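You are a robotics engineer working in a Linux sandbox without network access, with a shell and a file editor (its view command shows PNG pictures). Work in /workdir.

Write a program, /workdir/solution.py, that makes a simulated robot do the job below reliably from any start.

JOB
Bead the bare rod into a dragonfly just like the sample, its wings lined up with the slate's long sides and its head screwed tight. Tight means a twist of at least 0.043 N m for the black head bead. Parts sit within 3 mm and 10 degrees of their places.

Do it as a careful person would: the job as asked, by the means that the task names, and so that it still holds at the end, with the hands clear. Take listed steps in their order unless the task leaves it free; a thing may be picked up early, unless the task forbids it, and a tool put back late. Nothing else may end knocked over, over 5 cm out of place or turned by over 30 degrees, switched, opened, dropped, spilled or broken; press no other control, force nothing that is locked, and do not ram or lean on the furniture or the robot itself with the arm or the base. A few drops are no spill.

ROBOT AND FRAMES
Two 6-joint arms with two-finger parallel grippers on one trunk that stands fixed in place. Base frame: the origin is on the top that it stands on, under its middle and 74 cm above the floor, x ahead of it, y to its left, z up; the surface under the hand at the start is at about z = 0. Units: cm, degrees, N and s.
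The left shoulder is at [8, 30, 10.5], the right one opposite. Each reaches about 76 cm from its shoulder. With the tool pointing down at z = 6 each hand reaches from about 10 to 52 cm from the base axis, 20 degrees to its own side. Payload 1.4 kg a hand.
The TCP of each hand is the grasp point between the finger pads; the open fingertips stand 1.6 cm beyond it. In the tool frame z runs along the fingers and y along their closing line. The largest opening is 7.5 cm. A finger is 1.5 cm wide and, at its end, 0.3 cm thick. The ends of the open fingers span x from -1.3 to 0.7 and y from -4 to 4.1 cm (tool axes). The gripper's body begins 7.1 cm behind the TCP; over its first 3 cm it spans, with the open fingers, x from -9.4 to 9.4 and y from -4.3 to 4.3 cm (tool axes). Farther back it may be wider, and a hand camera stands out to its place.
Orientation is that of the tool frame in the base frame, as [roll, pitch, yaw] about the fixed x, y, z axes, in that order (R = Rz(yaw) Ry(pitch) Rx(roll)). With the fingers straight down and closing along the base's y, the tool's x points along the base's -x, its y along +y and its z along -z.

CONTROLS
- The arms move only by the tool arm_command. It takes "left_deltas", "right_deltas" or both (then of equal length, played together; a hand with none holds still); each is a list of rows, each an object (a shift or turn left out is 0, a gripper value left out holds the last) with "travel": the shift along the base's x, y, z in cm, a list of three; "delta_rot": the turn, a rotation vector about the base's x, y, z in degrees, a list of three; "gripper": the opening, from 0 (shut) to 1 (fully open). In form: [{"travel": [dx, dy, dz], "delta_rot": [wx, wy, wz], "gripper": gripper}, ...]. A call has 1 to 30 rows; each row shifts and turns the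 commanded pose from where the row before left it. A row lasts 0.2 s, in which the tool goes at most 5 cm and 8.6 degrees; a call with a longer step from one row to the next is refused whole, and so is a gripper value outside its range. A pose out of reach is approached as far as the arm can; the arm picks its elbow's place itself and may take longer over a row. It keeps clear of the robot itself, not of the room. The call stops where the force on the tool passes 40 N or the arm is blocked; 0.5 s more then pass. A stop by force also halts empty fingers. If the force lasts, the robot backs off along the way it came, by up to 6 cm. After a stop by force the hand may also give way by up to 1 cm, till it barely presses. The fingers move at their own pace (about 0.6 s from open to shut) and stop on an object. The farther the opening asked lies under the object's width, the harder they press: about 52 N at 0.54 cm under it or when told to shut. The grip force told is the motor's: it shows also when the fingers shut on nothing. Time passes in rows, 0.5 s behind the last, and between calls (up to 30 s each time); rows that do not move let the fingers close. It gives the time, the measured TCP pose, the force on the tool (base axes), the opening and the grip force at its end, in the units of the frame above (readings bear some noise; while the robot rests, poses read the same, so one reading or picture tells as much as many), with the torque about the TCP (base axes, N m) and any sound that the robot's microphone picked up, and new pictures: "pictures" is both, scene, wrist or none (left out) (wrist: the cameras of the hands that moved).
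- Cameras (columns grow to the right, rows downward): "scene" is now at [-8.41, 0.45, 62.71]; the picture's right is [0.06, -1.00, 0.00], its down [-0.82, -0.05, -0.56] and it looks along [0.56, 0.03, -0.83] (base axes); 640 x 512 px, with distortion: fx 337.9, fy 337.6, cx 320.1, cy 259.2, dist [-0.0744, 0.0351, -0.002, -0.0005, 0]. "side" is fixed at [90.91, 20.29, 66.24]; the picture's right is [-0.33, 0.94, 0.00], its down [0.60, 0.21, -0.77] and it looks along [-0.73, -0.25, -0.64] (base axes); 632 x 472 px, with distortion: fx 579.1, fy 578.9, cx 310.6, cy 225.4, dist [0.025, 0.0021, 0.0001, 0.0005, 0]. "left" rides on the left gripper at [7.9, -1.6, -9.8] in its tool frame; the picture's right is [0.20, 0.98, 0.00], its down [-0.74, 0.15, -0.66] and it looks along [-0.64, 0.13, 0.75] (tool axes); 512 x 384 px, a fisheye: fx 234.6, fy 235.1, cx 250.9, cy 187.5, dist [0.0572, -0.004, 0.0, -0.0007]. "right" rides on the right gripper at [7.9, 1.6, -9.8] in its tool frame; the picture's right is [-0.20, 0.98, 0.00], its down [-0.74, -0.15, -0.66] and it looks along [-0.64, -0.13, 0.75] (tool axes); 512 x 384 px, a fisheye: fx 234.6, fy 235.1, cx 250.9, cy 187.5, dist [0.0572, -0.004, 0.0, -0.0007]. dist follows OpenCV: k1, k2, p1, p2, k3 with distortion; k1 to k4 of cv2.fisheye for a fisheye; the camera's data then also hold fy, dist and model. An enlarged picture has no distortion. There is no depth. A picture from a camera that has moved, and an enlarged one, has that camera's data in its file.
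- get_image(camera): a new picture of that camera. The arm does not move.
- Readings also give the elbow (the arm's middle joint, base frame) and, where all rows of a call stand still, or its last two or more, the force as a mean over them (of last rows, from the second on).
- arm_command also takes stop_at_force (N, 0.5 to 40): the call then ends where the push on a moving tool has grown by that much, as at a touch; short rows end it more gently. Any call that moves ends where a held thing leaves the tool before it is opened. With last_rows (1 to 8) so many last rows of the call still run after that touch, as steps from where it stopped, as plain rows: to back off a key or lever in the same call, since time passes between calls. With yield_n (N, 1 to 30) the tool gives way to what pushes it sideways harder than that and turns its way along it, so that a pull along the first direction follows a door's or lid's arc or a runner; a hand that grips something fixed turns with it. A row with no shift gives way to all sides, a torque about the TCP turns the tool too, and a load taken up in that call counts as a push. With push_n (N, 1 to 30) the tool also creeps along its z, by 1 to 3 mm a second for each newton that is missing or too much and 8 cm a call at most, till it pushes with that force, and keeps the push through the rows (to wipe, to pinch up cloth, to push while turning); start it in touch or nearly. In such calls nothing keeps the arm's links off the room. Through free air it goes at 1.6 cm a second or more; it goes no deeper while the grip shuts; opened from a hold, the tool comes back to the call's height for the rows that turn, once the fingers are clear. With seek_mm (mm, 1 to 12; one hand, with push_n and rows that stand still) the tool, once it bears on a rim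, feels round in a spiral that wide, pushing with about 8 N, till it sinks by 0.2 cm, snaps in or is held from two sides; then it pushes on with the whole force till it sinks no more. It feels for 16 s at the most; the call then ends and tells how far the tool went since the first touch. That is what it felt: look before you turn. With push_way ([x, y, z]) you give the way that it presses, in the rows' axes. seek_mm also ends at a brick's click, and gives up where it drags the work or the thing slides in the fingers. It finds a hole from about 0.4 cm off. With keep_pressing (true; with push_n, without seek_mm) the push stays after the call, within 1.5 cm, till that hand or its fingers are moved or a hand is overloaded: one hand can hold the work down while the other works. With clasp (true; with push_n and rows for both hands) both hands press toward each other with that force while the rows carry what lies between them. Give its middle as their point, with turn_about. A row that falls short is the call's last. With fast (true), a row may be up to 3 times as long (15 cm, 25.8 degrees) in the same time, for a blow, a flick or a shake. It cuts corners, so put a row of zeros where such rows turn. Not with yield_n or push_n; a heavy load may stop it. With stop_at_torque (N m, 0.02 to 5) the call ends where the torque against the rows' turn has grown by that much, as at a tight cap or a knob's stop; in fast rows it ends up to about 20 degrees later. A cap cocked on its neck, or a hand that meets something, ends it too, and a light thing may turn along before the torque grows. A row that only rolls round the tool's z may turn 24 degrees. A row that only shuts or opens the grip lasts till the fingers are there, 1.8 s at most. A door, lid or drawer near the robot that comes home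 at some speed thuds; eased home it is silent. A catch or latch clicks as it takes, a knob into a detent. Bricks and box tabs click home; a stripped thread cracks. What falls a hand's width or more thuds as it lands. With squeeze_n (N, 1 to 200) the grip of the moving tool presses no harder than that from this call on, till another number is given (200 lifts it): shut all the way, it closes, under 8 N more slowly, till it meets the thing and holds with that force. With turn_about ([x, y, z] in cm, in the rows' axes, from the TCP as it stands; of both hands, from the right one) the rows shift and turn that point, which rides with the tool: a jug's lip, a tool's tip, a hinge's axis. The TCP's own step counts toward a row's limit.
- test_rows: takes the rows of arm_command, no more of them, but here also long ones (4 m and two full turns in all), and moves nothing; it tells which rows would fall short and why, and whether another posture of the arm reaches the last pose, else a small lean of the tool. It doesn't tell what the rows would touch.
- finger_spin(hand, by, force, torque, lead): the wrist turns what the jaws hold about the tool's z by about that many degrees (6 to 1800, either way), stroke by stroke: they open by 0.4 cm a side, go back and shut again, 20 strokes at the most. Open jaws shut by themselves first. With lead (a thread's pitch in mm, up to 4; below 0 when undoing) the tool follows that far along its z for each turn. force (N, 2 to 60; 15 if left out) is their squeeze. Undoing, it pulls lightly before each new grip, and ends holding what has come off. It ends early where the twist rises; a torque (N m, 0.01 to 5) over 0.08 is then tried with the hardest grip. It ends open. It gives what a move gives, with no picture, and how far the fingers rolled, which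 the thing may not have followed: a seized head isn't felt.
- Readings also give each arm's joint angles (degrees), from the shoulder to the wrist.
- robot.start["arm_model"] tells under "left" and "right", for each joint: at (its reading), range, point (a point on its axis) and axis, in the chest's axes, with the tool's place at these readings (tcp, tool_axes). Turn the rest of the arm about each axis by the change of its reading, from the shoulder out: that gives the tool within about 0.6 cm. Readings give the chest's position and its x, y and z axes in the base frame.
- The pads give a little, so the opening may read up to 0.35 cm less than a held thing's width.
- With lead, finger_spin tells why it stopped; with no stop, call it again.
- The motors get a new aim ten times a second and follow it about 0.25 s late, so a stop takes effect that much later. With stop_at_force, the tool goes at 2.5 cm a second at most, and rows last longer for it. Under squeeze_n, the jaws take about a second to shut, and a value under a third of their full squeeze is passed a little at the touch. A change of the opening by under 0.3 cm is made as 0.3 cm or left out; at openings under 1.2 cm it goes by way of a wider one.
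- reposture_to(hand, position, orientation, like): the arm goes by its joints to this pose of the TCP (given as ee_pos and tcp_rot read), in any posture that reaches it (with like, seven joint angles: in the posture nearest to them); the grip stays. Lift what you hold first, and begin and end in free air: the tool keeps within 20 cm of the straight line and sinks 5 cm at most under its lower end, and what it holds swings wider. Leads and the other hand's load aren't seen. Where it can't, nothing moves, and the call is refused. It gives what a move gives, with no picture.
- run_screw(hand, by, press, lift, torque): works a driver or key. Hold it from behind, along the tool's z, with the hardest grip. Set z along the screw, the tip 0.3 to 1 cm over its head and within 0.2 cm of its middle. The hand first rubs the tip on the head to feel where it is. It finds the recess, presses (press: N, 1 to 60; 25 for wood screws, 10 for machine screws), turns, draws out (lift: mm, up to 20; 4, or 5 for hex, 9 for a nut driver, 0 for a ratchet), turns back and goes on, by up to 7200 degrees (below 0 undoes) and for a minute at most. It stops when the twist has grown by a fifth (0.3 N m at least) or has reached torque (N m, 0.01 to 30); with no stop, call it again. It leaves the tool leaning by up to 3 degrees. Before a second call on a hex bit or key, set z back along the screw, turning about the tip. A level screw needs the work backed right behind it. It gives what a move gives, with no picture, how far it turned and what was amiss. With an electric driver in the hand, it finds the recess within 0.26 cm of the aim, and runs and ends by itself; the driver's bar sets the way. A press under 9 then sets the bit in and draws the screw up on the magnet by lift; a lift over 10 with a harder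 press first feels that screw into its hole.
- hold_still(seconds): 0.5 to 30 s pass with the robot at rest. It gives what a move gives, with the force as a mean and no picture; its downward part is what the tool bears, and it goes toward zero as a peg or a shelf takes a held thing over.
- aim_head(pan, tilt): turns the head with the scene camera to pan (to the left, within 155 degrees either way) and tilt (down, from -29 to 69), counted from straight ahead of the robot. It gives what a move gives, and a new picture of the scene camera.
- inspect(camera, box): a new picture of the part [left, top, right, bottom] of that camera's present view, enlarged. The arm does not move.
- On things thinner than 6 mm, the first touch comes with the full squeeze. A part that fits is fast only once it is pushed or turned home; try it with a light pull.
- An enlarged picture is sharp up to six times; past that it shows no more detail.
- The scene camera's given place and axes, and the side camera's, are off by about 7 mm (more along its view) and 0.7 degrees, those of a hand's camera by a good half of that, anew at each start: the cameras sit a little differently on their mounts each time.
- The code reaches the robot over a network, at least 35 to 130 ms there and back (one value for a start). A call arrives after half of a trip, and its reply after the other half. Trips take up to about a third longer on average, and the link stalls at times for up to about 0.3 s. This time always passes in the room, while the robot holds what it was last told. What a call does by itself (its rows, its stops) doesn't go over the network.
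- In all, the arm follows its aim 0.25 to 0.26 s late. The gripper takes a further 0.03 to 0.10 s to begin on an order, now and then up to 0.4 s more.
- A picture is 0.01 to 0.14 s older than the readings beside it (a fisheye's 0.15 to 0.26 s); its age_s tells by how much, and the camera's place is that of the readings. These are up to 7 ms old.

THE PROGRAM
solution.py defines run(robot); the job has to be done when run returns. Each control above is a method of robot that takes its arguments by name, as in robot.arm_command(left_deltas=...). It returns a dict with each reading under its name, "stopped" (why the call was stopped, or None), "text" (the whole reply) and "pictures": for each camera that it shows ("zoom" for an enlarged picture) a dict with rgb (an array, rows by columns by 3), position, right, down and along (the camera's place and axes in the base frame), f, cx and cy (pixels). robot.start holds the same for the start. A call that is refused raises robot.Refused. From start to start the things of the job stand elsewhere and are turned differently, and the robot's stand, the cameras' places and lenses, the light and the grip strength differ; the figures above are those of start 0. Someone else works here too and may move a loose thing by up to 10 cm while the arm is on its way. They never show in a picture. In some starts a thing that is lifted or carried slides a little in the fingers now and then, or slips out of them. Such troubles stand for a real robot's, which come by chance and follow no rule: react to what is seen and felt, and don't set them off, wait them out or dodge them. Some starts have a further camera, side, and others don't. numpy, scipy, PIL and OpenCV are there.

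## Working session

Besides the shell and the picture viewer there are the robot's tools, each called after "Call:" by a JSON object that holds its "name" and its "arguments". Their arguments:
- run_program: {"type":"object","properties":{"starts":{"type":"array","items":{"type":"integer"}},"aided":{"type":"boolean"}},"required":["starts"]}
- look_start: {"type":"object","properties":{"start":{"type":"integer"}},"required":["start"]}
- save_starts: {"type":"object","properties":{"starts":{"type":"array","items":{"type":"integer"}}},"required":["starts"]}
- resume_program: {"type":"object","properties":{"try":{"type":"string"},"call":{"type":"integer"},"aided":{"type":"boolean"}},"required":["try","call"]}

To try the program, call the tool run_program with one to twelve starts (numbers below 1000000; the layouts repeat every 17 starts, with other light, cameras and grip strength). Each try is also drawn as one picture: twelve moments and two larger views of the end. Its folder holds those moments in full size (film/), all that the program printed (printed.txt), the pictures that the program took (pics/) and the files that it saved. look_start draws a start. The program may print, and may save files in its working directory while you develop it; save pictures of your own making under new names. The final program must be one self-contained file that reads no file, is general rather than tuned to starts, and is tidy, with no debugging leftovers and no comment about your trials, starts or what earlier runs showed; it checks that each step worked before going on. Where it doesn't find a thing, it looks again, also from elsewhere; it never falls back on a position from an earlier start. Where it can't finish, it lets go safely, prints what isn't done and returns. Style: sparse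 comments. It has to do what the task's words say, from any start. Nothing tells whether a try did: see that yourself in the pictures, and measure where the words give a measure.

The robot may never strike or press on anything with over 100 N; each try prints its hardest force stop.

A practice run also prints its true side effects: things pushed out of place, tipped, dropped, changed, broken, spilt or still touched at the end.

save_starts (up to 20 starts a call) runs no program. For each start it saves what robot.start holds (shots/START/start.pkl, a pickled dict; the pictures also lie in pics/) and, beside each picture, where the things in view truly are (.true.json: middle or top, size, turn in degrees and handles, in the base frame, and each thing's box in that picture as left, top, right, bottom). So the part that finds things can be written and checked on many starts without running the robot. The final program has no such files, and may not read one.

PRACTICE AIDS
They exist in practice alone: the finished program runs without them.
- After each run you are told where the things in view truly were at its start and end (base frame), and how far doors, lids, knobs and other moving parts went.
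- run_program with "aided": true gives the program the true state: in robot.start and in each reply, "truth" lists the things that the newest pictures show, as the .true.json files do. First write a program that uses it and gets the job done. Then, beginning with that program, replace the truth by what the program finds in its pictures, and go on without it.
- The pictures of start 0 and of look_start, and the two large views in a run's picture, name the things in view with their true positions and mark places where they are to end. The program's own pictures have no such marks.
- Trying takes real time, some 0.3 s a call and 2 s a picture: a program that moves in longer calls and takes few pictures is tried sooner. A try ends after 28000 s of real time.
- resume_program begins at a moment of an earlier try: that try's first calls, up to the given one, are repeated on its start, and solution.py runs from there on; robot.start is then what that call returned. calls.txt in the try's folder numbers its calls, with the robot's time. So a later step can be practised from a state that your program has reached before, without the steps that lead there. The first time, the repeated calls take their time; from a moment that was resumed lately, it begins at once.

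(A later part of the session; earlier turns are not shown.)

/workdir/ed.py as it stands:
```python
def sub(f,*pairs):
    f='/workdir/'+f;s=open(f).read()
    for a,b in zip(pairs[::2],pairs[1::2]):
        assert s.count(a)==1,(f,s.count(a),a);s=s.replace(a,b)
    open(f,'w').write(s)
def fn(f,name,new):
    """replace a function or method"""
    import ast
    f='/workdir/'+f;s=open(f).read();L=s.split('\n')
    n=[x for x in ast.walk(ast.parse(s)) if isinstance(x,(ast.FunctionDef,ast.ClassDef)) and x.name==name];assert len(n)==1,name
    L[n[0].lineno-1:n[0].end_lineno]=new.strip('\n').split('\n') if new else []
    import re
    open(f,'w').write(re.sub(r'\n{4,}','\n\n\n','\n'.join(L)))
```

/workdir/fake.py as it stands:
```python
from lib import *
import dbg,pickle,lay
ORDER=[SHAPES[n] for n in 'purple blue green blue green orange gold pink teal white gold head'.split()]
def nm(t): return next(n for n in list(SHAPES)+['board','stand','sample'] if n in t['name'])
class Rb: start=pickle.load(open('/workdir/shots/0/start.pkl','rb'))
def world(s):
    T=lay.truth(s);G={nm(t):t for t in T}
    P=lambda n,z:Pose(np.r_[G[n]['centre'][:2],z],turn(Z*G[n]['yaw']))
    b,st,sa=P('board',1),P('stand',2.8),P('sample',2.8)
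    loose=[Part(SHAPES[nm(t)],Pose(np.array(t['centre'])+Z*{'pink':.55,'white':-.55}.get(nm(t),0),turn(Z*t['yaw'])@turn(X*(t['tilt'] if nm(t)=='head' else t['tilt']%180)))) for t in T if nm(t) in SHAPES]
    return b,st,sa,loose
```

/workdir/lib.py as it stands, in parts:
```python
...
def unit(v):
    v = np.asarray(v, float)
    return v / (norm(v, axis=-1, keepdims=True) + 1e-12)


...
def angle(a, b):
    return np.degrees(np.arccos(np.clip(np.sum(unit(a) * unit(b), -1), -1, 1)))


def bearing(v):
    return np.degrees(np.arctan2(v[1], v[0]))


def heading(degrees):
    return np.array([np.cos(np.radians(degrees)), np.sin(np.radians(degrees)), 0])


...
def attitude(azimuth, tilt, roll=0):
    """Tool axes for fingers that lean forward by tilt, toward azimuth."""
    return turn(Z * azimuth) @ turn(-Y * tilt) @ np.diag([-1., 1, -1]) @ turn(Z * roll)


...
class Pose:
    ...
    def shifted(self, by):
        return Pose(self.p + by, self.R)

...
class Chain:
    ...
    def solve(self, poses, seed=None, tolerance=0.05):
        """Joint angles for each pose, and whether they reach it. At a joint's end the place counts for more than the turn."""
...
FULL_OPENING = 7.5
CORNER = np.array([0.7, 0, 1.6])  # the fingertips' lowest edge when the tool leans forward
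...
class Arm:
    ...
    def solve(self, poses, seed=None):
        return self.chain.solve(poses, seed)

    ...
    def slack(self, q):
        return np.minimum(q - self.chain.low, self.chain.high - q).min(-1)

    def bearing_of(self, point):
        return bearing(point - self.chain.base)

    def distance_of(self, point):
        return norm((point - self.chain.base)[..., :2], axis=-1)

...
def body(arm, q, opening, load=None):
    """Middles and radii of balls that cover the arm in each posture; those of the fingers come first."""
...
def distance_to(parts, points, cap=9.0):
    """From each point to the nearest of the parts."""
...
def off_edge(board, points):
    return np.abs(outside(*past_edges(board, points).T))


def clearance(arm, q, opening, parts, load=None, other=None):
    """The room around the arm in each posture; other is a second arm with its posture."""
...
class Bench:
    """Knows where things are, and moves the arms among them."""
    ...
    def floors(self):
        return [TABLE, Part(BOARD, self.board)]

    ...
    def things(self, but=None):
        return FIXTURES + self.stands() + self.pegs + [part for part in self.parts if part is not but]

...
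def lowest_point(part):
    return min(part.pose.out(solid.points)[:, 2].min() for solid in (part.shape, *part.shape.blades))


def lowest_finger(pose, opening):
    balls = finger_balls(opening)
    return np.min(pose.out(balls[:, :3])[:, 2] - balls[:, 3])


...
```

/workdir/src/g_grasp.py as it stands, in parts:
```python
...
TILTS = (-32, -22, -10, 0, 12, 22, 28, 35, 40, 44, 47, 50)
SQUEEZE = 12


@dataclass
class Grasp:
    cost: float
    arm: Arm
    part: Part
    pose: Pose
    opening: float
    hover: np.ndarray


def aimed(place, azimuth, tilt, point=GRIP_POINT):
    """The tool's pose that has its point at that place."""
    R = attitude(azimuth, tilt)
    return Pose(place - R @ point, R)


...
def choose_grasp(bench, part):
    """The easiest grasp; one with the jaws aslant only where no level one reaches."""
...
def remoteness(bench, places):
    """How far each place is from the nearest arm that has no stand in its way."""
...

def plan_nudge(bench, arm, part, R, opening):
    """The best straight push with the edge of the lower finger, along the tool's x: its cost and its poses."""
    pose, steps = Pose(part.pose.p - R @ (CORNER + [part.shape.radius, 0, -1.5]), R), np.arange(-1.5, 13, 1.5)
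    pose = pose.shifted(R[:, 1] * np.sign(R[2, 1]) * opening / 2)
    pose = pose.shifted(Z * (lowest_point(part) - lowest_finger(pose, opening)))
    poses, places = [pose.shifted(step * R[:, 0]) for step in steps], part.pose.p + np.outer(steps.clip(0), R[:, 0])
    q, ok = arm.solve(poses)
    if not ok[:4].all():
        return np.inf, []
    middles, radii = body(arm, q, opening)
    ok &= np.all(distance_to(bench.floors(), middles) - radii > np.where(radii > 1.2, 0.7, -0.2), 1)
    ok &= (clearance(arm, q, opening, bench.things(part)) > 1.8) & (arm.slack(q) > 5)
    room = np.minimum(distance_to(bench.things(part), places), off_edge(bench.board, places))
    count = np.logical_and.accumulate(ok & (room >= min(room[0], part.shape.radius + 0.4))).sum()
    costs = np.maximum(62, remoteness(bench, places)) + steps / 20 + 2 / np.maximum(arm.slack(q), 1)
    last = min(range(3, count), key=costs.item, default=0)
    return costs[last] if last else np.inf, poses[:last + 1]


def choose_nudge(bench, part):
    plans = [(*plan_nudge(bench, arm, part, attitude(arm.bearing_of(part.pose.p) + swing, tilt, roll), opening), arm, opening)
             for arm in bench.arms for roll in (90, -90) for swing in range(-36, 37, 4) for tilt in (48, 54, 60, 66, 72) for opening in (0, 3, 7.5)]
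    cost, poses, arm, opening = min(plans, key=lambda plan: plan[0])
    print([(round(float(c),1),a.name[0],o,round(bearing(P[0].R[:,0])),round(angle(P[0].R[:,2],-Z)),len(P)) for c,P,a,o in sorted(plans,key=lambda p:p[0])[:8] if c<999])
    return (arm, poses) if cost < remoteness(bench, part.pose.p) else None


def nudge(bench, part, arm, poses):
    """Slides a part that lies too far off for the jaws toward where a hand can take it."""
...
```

View /workdir/shots/2/pics/000_side.png

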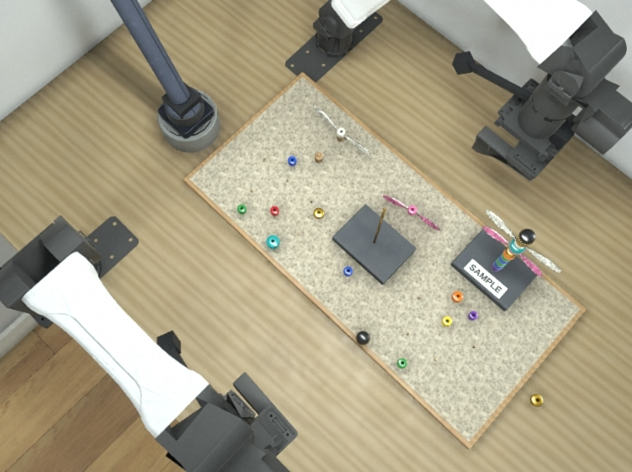

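```bash
cd /workdir && cat > t43.py <<'E'
from fake import *
B=Bench(Rb);np.set_printoptions(linewidth=200,suppress=True,precision=1)
for s in (2,6):
  B.board,B.stand,B.sample,B.parts=world(s);B.order=ORDER;bench=B
  part=max((p for p in B.parts if p.shape in ORDER),key=lambda p:min(a.distance_of(p.pose.p) for a in B.arms))
  for arm in B.arms:
   for sg in (1,-1):
    O=[(sw,t,sg*ro,o) for sw in range(-36,37,4) for t in range(48,82,4) for ro in (60,75,90,105) for o in (0,3,7.5)];P=[]
    for sw,t,ro,o in O:
        R=attitude(arm.bearing_of(part.pose.p)+sw,t,ro)
        pose=Pose(part.pose.p - R @ (CORNER + [part.shape.radius+1, -np.sign(R[2,1])*o/2, -1.3]), R)
        P.append(pose.shifted(Z * (lowest_point(part) - lowest_finger(pose, o))))
    Q,ok=arm.solve(P);res=[]
    for k in np.flatnonzero(ok):
        o=O[k][3];m,r=body(arm,Q[k],o);d=(distance_to(B.floors(),m)-r)[0]
        if d[r>1.2].min()<.3 or d.min()<-.25:continue
        res.append((clearance(arm,Q[k],o,B.things(part))[0],d[r>1.2].min(),d.min(),k))
    for c,a,b,k in sorted(res)[::-1][:5]:
        w=min(B.things(part),key=lambda t:clearance(arm,Q[k],O[k][3],[t])[0])
        print(s,arm.name,O[k],f'cl{c:.1f}({w.shape.name}) fl{a:.1f} {b:.1f} way{bearing(P[k].R[:,0]):.0f}',Q[k])
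E
OMP_NUM_THREADS=1 python t43.py
```

```text
2 left (0, 48, 90, 0) cl3.2(rod) fl1.4 -0.2 way69 [ 28.3  73.   32.7  26.5  95.2 -85.3]
2 left (4, 60, 75, 7.5) cl3.0(white) fl3.3 -0.2 way80 [ 27.8  73.9  31.1  15.5  99.  -69.7]
2 left (-4, 48, 90, 0) cl2.9(white) fl1.4 -0.2 way65 [ 27.4  69.8  39.2  23.   91.6 -88.6]
2 left (0, 56, 75, 3) cl2.9(white) fl1.9 -0.0 way77 [ 27.6  71.2  37.6  15.4  95.2 -71.5]
2 left (-4, 48, 90, 3) cl2.8(white) fl2.5 -0.2 way65 [ 27.4  77.1  22.   32.8  91.5 -88.6]
2 left (-24, 80, -105, 7.5) cl3.0(gold) fl1.5 -0.0 way-133 [  8.1  80.1  35.7 -13.3  53.4  97.5]
2 left (-20, 80, -105, 7.5) cl2.6(gold) fl1.5 -0.0 way-129 [  8.7  75.1  46.2 -19.5  57.9  98.7]
2 left (-24, 76, -105, 7.5) cl2.6(teal) fl1.7 -0.0 way-132 [ 8.3 81.5 29.6 -3.8 54.2 94.7]
2 left (-24, 80, -90, 7.5) cl2.3(gold) fl1.1 -0.0 way-135 [  8.8  79.3  37.6 -14.6  54.1  82.7]
2 left (-20, 76, -105, 7.5) cl2.2(teal) fl1.7 -0.0 way-128 [  8.9  75.4  42.4 -11.3  58.6  96.3]
2 right (-20, 60, 90, 7.5) cl5.2(trunk) fl2.9 -0.0 way98 [ 25.7  79.4  22.   19.8 105.4  99.2]
2 right (8, 72, 105, 7.5) cl5.2(trunk) fl1.8 -0.0 way121 [18.5 82.7 25.   1.1 73.5 99.5]
2 right (8, 76, 105, 7.5) cl5.2(trunk) fl1.6 -0.0 way122 [ 18.4  79.4  34.6  -9.4  73.  100.6]
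2 right (12, 80, 105, 7.5) cl5.2(trunk) fl1.5 -0.0 way127 [ 17.4  84.   28.2 -11.4  67.9 100.9]
2 right (-16, 56, 90, 3) cl5.2(trunk) fl1.5 0.0 way102 [ 24.9  80.1  22.   22.5 100.8  97.4]
2 right (16, 60, -75, 3) cl2.5(purple) fl1.4 -0.2 way-54 [ 30.3  80.5  22.   18.2  78.3 -81.9]
```

```bash
cd /workdir && cat > t44.py <<'E'
from fake import *
B=Bench(Rb);np.set_printoptions(linewidth=200,suppress=True,precision=1)
for s,ai,sg,lo,hi in ((2,1,-1,-100,-62),(6,0,1,60,100),(6,0,-1,-125,-80),(6,1,-1,-100,-55)):
    B.board,B.stand,B.sample,B.parts=world(s);B.order=ORDER;bench=B;arm=B.arms[ai]
    part=max((p for p in B.parts if p.shape in ORDER),key=lambda p:min(a.distance_of(p.pose.p) for a in B.arms))
    O=[(sw,t,sg*ro,o) for sw in range(-36,37,4) for t in range(48,86,4) for ro in (30,45,60,75,90,105) for o in (0,3,7.5)];P=[]
    for sw,t,ro,o in O:
        R=attitude(arm.bearing_of(part.pose.p)+sw,t,ro)
        pose=Pose(part.pose.p -unit(R[:,0]*[1,1,0])*(part.shape.radius+.8) - R @ (CORNER + [0, -np.sign(R[2,1])*o/2, -1.0]), R)
        P.append(pose.shifted(Z * (lowest_point(part) +(.5 if s==6 else .1)- lowest_finger(pose, o))))
    Q,ok=arm.solve(P);res=[]
    for k in np.flatnonzero(ok):
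        if not lo<bearing(P[k].R[:,0])<hi:continue
        o=O[k][3];m,r=body(arm,Q[k],o);d=(distance_to(B.floors(),m)-r)[0]
        if d[r>1.2].min()<.3 or d.min()<-.25:continue
        res.append((clearance(arm,Q[k],o,B.things(part))[0],d[r>1.2].min(),d.min(),k))
    print(s,ai,sg,ok.sum(),len(res))
    for c,a,b,k in sorted(res)[::-1][:8]:
        w=min(B.things(part),key=lambda t:clearance(arm,Q[k],O[k][3],[t])[0])
        print(s,arm.name,O[k],f'cl{c:.1f}({w.shape.name}) fl{a:.1f} {b:.1f} way{bearing(P[k].R[:,0]):.0f}',Q[k])
E
OMP_NUM_THREADS=1 python t44.py
```

```text
2 1 -1 1267 0
6 0 1 1146 4
6 left (-12, 60, 75, 0) cl2.1(slate) fl0.6 -0.2 way64 [ 25.4  76.3  32.1  11.8  82.8 -79.2]
6 left (-8, 64, 75, 3) cl2.1(rod) fl1.3 -0.2 way67 [ 26.   77.2  31.    7.9  86.6 -76.6]
6 left (-8, 60, 75, 0) cl1.4(slate) fl0.6 -0.2 way68 [ 26.4  79.3  26.3  14.5  87.1 -76.7]
6 left (-4, 64, 75, 3) cl1.4(rod) fl1.3 -0.1 way71 [ 27.   81.2  22.8  12.   91.1 -74.5]
6 0 -1 1146 100
6 left (36, 68, -60, 3) cl2.5(rod) fl1.2 -0.2 way-88 [ 25.4  78.6  27.9  11.2 126.3  77.3]
6 left (36, 64, -60, 0) cl2.3(slate) fl0.6 -0.0 way-90 [ 24.8  78.4  27.5  16.2 124.4  79.5]
6 left (32, 68, -60, 3) cl2.2(white) fl1.2 -0.2 way-92 [ 24.5  75.9  33.8   6.5 121.9  74.5]
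6 left (32, 64, -60, 0) cl1.6(white) fl0.6 -0.0 way-94 [ 23.7  75.9  32.9  11.6 120.2  76.5]
6 left (36, 64, -75, 3) cl1.5(slate) fl1.3 -0.1 way-82 [ 24.7  76.5  30.8  14.8 124.4  94.5]
6 left (32, 64, -75, 3) cl1.5(white) fl1.3 -0.1 way-86 [ 23.7  74.4  35.4  10.6 120.1  91.4]
6 left (24, 72, -60, 7.5) cl1.3(white) fl2.5 -0.2 way-98 [ 23.5  74.3  37.   -1.5 114.4  68.5]
6 left (28, 68, -60, 3) cl1.3(white) fl1.2 -0.1 way-96 [ 23.5  74.5  37.1   3.4 117.3  72.1]
6 1 -1 641 0
```

```bash
cd /workdir && cat > /tmp/e3.py <<'E'
from ed import *
fn('src/g_grasp.py','plan_nudge','''def against(part, R, opening):
    """The tool's pose with the straight edge of its lower finger on the floor, against the part."""
    edge = CORNER + [0, -np.sign(R[2, 1]) * opening / 2, -1.2]
    pose = Pose(part.pose.p - part.shape.radius * heading(bearing(R[:, 0])) - R @ edge, R)
    return pose.shifted(Z * (lowest_point(part) - lowest_finger(pose, opening)))


def plan_nudges(bench, arm, part, opening):
    """All the straight pushes that the arm has room for."""
    poses = [against(part, attitude(arm.bearing_of(part.pose.p) + swing, tilt, side * roll), opening)
             for swing in range(-44, 45, 4) for tilt in range(52, 77, 4) for roll in (60, 75, 90, 105) for side in (1, -1)]
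    things, nudges = bench.things(part), []
    least = min(distance_to(things, part.pose.p), off_edge(bench.board, part.pose.p), part.shape.radius + 0.6) - 0.2
    poses, worst = np.array(poses), np.zeros(len(poses))
    for length in np.arange(-RUN_UP, 13, 1.5):
        shifts = length * np.array([heading(bearing(pose.R[:, 0])) for pose in poses])
        q, ok = arm.solve([pose.shifted(shift) for pose, shift in zip(poses, shifts)])
        places, (middles, radii) = part.pose.p + shifts * (length > 0), body(arm, q, opening)
        room = clearance(arm, q, opening, things)
        ok &= np.all(distance_to(bench.floors(), middles) - radii > np.where(radii > 1.2, 0.7, -0.25), 1) & (room > 1.6)
        ok &= (np.minimum(distance_to(things, places), off_edge(bench.board, places)) > least) & (arm.slack(q) > 3)
        worst = np.maximum(worst, np.maximum(0, 3 - room) + 4 / np.maximum(arm.slack(q), 1))[ok]
        poses, places = poses[ok], places[ok]
        if not ok.any():
            break
        costs = np.maximum(62, remoteness(bench, places)) + length / 20 + worst
        nudges += [Nudge(cost + abs(pose.R[2, 0]), arm, pose, opening, length) for cost, pose in zip(costs, poses) if length > 2]
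    return nudges
''')
fn('src/g_grasp.py','choose_nudge','''def choose_nudge(bench, part):
    nudges = [nudge for arm in bench.arms for opening in (3, FULL_OPENING) for nudge in plan_nudges(bench, arm, part, opening)]
    return min(nudges, key=lambda nudge: nudge.cost, default=None)
''')
sub('src/g_grasp.py','''def aimed(''','''@dataclass
class Nudge:
    cost: float
    arm: Arm
    pose: Pose
    opening: float
    length: float


def aimed(''','SQUEEZE = 12\n','SQUEEZE = 12\nRUN_UP = 1.2\n')
E
PYTHONPATH=. python /tmp/e3.py; python build.py; cat > t41.py <<'E'
from fake import *
import time
B=Bench(Rb)
for s in (2,6,16):
    B.board,B.stand,B.sample,B.parts=world(s);B.order=ORDER
    p=max((p for p in B.parts if p.shape in ORDER),key=lambda p:min(a.distance_of(p.pose.p) for a in B.arms))
    for k in range(6):
        g=choose_grasp(B,p);t0=time.time()
        print(s,B.done,p.pose.p.round(1),'rem',remoteness(B,p.pose.p).round(1),'grasp',g and (round(g.cost,1),g.arm.name,round(90-angle(g.pose.R[:,1],Z))))
        if g and g.cost<6:break
        c=choose_nudge(B,p)
        if not c:print('   none');break
        d=c.length*heading(bearing(c.pose.R[:,0]));q,ok=c.arm.solve([c.pose,c.pose.shifted(d)])
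        print('   ',round(c.cost,1),c.arm.name,'way',bearing(d).round(),'tilt',angle(c.pose.R[:,2],-Z).round(),'xz',c.pose.R[2,0].round(2),'op',c.opening,'len',c.length.round(1),q[0].round(),q[-1].round(),clearance(c.arm,q,c.opening,B.things(p)).round(1),f'{time.time()-t0:.0f}s')
        p.pose=p.pose.shifted(d)
E
OMP_NUM_THREADS=1 python t41.py
```

```text
2 0 [71.3  4.5  0.5] rem 73.8 grasp (np.float64(27.9), 'left', -24)
   none
6 0 [74.9  2.5  1. ] rem 76.2 grasp None
   none
16 0 [69.1 -1.7  1.5] rem 69.2 grasp (np.float64(14.2), 'right', -8)
    63.8 right way 144.0 tilt 64.0 xz -0.45 op 7.5 len 10.8 [18. 70. 38. 10. 70. 50.] [27. 51. 74. -9. 78. 54.] [4.  2.6] 3s
16 0 [60.3  4.6  1.5] rem 62.2 grasp (np.float64(0.2), 'left', 0)
```

```bash
cd /workdir && cat > t44.py <<'E'
from fake import *
B=Bench(Rb);np.set_printoptions(linewidth=200,suppress=True,precision=1)
for s,ai,sg,lo,hi,dy in ((2,0,-1,-112,-75,0),(2,1,-1,-112,-55,-4),(2,1,-1,-112,-55,-7),(2,1,-1,-112,-55,-10)):
    B.board,B.stand,B.sample,B.parts=world(s);B.order=ORDER;bench=B;arm=B.arms[ai]
    part=max((p for p in B.parts if p.shape in ORDER),key=lambda p:min(a.distance_of(p.pose.p) for a in B.arms));part.pose=part.pose.shifted(Y*dy)
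    O=[(sw,t,sg*ro,o) for sw in range(-44,45,4) for t in range(48,82,4) for ro in (45,60,75,90,105) for o in (0,3,7.5)];P=[]
    for sw,t,ro,o in O:
        R=attitude(arm.bearing_of(part.pose.p)+sw,t,ro)
        P.append(against(part,R,o))
    res=[]
    for k in range(len(P)):
        w=bearing(P[k].R[:,0])
        if not lo<w<hi:continue
        Q,ok=arm.solve([P[k].shifted(heading(w)*l) for l in(-1.2,1,3.3,6,9)])
        if not ok[:2].all():continue
        o=O[k][3];m,r=body(arm,Q,o);d=(distance_to(B.floors(),m)-r)
        if d[0,r>1.2].min()<.3 or d[0].min()<-.4:continue
        c=clearance(arm,Q,o,B.things(part))
        res.append((c[0],k,c,d[:,r>1.2].min(1),d.min(1),Q,ok))
    print(s,ai,sg,dy,len(res))
    for _,k,c,a,b,Q,ok in sorted(res)[::-1][:10 if ai==0 else 4]:
        w=min(B.things(part),key=lambda t:clearance(arm,Q[0],O[k][3],[t])[0])
        print(O[k],f'cl{c}({w.shape.name}) fl{a} {b} way{bearing(P[k].R[:,0]):.0f}',Q[:,2]*ok)
E
OMP_NUM_THREADS=1 python t44.py
```

```text
2 0 -1 0 275
(44, 64, -60, 3) cl[ 2.1  3.1  1.7  0.7 -0.1](white) fl[ 1.3  1.3  1.1  0.6 -0.1] [-0.3 -0.2 -0.1 -0.3 -0.7] way-82 [48.3 35.8  0.   0.   0. ]
(36, 68, -45, 7.5) cl[ 1.9  2.9  1.4  0.  -1.2](white) fl[0.4 0.4 1.1 0.9 0.5] [-0.1 -0.2 -0.4 -0.6 -0.9] way-96 [41.4 31.8  0.   0.   0. ]
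(40, 64, -60, 7.5) cl[1.8 2.7 2.2 1.1 0.2](white) fl[3.  3.  2.6 2.1 1.4] [-0.3 -0.2 -0.2 -0.6 -1.1] way-86 [39.6 22.   0.   0.   0. ]
(44, 60, -60, 0) cl[ 1.7  2.7  2.   0.8 -0.2](white) fl[ 0.7  0.7  0.6  0.1 -0.5] [-0.  -0.   0.   0.1 -0.5] way-83 [48.4 36.9  0.   0.   0. ]
(40, 60, -75, 7.5) cl[1.6 2.  2.7 2.2 1.4](white) fl[3.3 3.3 2.9 2.3 1.5] [-0.2 -0.2 -0.1 -0.6 -0.9] way-79 [43.5 27.3  0.   0.   0. ]
(40, 64, -60, 3) cl[ 1.5  2.6  2.2  0.8 -0.2](white) fl[1.3 1.3 1.3 0.9 0.3] [-0.3 -0.2 -0.1 -0.1 -0.5] way-86 [52.5 43.5 28.1  0.   0. ]
(36, 64, -60, 7.5) cl[1.4 2.3 2.6 1.2 0.1](white) fl[3.  3.  2.9 2.4 1.7] [-0.2 -0.2 -0.3 -0.4 -0.9] way-90 [44.2 33.7  0.   0.   0. ]
(32, 68, -45, 7.5) cl[ 1.4  2.7  1.9  0.1 -1.3](white) fl[0.4 0.4 0.9 1.2 0.8] [-0.  -0.2 -0.3 -0.4 -0.7] way-100 [45.8 39.8 30.3  0.   0. ]
(40, 60, -60, 3) cl[1.4 2.3 2.6 1.2 0.1](white) fl[1.8 1.8 1.6 1.1 0.5] [-0.  -0.  -0.  -0.1 -0.3] way-87 [44.  32.2  0.   0.   0. ]
(40, 56, -75, 3) cl[1.2 1.9 2.7 2.1 1.1](white) fl[1.9 1.9 1.7 1.1 0.4] [-0.  -0.   0.   0.  -0.4] way-80 [46.  32.4  0.   0.   0. ]
2 1 -1 -4 33
(24, 64, -60, 7.5) cl[5.2 5.2 5.2 5.2 5.2](trunk) fl[1.8 1.8 1.6 1.1 0.6] [-0.3 -0.1 -0.  -0.1 -0.1] way-55 [32.8 24.8  0.   0.   0. ]
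(24, 60, -60, 3) cl[5.2 5.2 5.2 5.2 5.2](trunk) fl[1.  1.  0.9 0.6 0.2] [-0.1 -0.   0.   0.   0. ] way-57 [35.6 30.8 22.   0.   0. ]
(20, 64, -60, 7.5) cl[5.2 5.2 5.2 5.2 5.2](trunk) fl[1.8 1.8 1.8 1.5 1.1] [-0.3 -0.1 -0.  -0.  -0.1] way-59 [34.  30.  22.1  0.   0. ]
(20, 60, -60, 3) cl[5.2 5.2 5.2 5.2 5.2](trunk) fl[1.  1.  1.  0.9 0.6] [-0. -0. -0.  0.  0.] way-61 [35.7 33.6 29.7  0.   0. ]
2 1 -1 -7 96
(28, 60, -60, 3) cl[5.2 5.2 5.2 5.2 5.2](trunk) fl[1.  1.  1.  0.9 0.4] [-0.1 -0.  -0.   0.   0. ] way-55 [46.  41.1 33.8  0.   0. ]
(28, 56, -60, 3) cl[5.2 5.2 5.2 5.2 5.2](trunk) fl[1.9 1.9 1.7 1.3 0.9] [-0. -0. -0.  0.  0.] way-57 [33.1 24.9  0.   0.   0. ]
(28, 56, -60, 0) cl[5.2 5.2 5.2 5.2 5.2](trunk) fl[0.8 0.8 0.8 0.7 0.3] [-0.  -0.  -0.   0.   0.1] way-57 [44.7 40.5 34.1  0.   0. ]
(28, 52, -60, 0) cl[5.2 5.2 5.2 5.2 5.2](trunk) fl[1.7 1.7 1.5 1.3 0.9] [-0.  -0.   0.   0.   0.1] way-59 [30.7 22.9  0.   0.   0. ]
2 1 -1 -10 180
(32, 56, -60, 3) cl[5.2 5.2 5.2 5.2 5.2](trunk) fl[1.9 1.9 1.9 1.5 1.1] [-0. -0. -0. -0.  0.] way-55 [42.7 35.8 22.7  0.   0. ]
(32, 56, -60, 0) cl[5.2 5.2 5.2 5.2 5.2](trunk) fl[0.8 0.8 0.8 0.8 0.4] [-0. -0. -0. -0.  0.] way-55 [51.7 46.8 39.9 26.1  0. ]
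(32, 52, -60, 0) cl[5.2 5.2 5.2 5.2 5.2](trunk) fl[1.7 1.7 1.7 1.4 1.1] [-0.  -0.  -0.   0.   0.1] way-57 [41.6 35.4 24.   0.   0. ]
(28, 64, -60, 7.5) cl[5.2 5.2 5.2 5.2 5.2](trunk) fl[1.8 1.8 1.8 1.8 1.4] [-0.3 -0.1 -0.  -0.  -0. ] way-56 [51.9 47.1 40.4 27.4  0. ]
```

```bash
cd /workdir && cat > t45.py <<'E'
from fake import *
B=Bench(Rb);np.set_printoptions(linewidth=200,suppress=True,precision=1)
B.board,B.stand,B.sample,B.parts=world(2);B.order=ORDER;B.done=6
B.parts=[p for p in B.parts if p.shape not in ORDER[:6]]
p=max((p for p in B.parts if p.shape in ORDER),key=lambda p:min(a.distance_of(p.pose.p) for a in B.arms))
for y in (-10,-7,-4,0,4.5,8,11,14,17):
  for x in (69.9,71.3):
    p.pose=Pose(np.array([x,y,.5]),p.pose.R);g=choose_grasp(B,p)
    N=[n for arm in B.arms for o in (3,7.5) for n in plan_nudges(B,arm,p,o)]
    out=''
    for arm in B.arms:
      for sg in (1,-1):
        n=max((n for n in N if n.arm is arm and n.pose.R[1,0]*sg>0),key=lambda n:n.length-n.pose.R[0,0],default=None)
        if n:out+=f' {arm.name[0]}->{(p.pose.p+n.length*heading(bearing(n.pose.R[:,0])))[:2]}'
    print(x,y,g and f'{g.cost:.1f} {g.arm.name[0]} sl{90-angle(g.pose.R[:,1],Z):.0f} {g.arm.solve([g.pose])[0][0].round()}',out,flush=True)
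E
OMP_NUM_THREADS=1 python t45.py
```

```text
69.9 -10 1.0 r sl0 [17. 68. 34. 31. 88. -2.]  r->[70.5  2.3] r->[ 65.1 -21.3]
71.3 -10 8.6 r sl8 [16. 69. 33. 28. 89.  9.]  r->[70.1  2.2] r->[ 67.3 -21.6]
69.9 -7 8.6 r sl8 [17. 69. 33. 29. 80.  2.]  r->[69.9  2.3] r->[ 67.7 -19.1]
71.3 -7 20.9 r sl16 [16. 72. 30. 26. 79. 12.]  r->[69.8  3.7] r->[ 69.  -19.1]
69.9 -4 22.6 r sl23 [22. 70. 32. 29. 97. 36.]  r->[69.9 -0.7] r->[ 70.  -16.3]
71.3 -4 26.8 r sl24 [21. 72. 30. 26. 98. 36.]  r->[70.4  5.3] r->[ 71.2 -16.3]
69.9 0 30.7 l sl-24 [25. 75. 24. 29. 98. 36.] 
71.3 0 33.5 r sl32 [24. 74. 28. 22. 98. 45.]  r->[69.9  6.1] r->[ 74.8 -11.8]
69.9 4.5 40.8 l sl-23 [21. 69. 34. 27. 97. 36.]  l->[70.4  7.8]
71.3 4.5 27.9 l sl-24 [ 23.  73.  27.  29. 107.  44.] 
69.9 8 51.3 l sl-41 [ 9. 73. 32. 23. 57. 27.] 
71.3 8 31.0 l sl-24 [ 23.  71.  31.  30. 116.  52.] 
69.9 11 46.5 l sl-38 [ 9. 65. 44. 21. 68. 32.] 
71.3 11 42.4 l sl-39 [ 8. 67. 41. 19. 67. 34.] 
69.9 14 21.7 l sl0 [  9.  65.  40.  29.  67. -21.] 
71.3 14 24.2 l sl15 [ 10.  70.  31.  35.  65. -44.]  l->[69.9 11. ]
69.9 17 2.4 l sl0 [  9.  69.  30.  39.  75. -16.] 
71.3 17 3.4 l sl0 [  8.  71.  27.  37.  74. -15.]  l->[74.9 22.2] l->[70.  12.4]
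```

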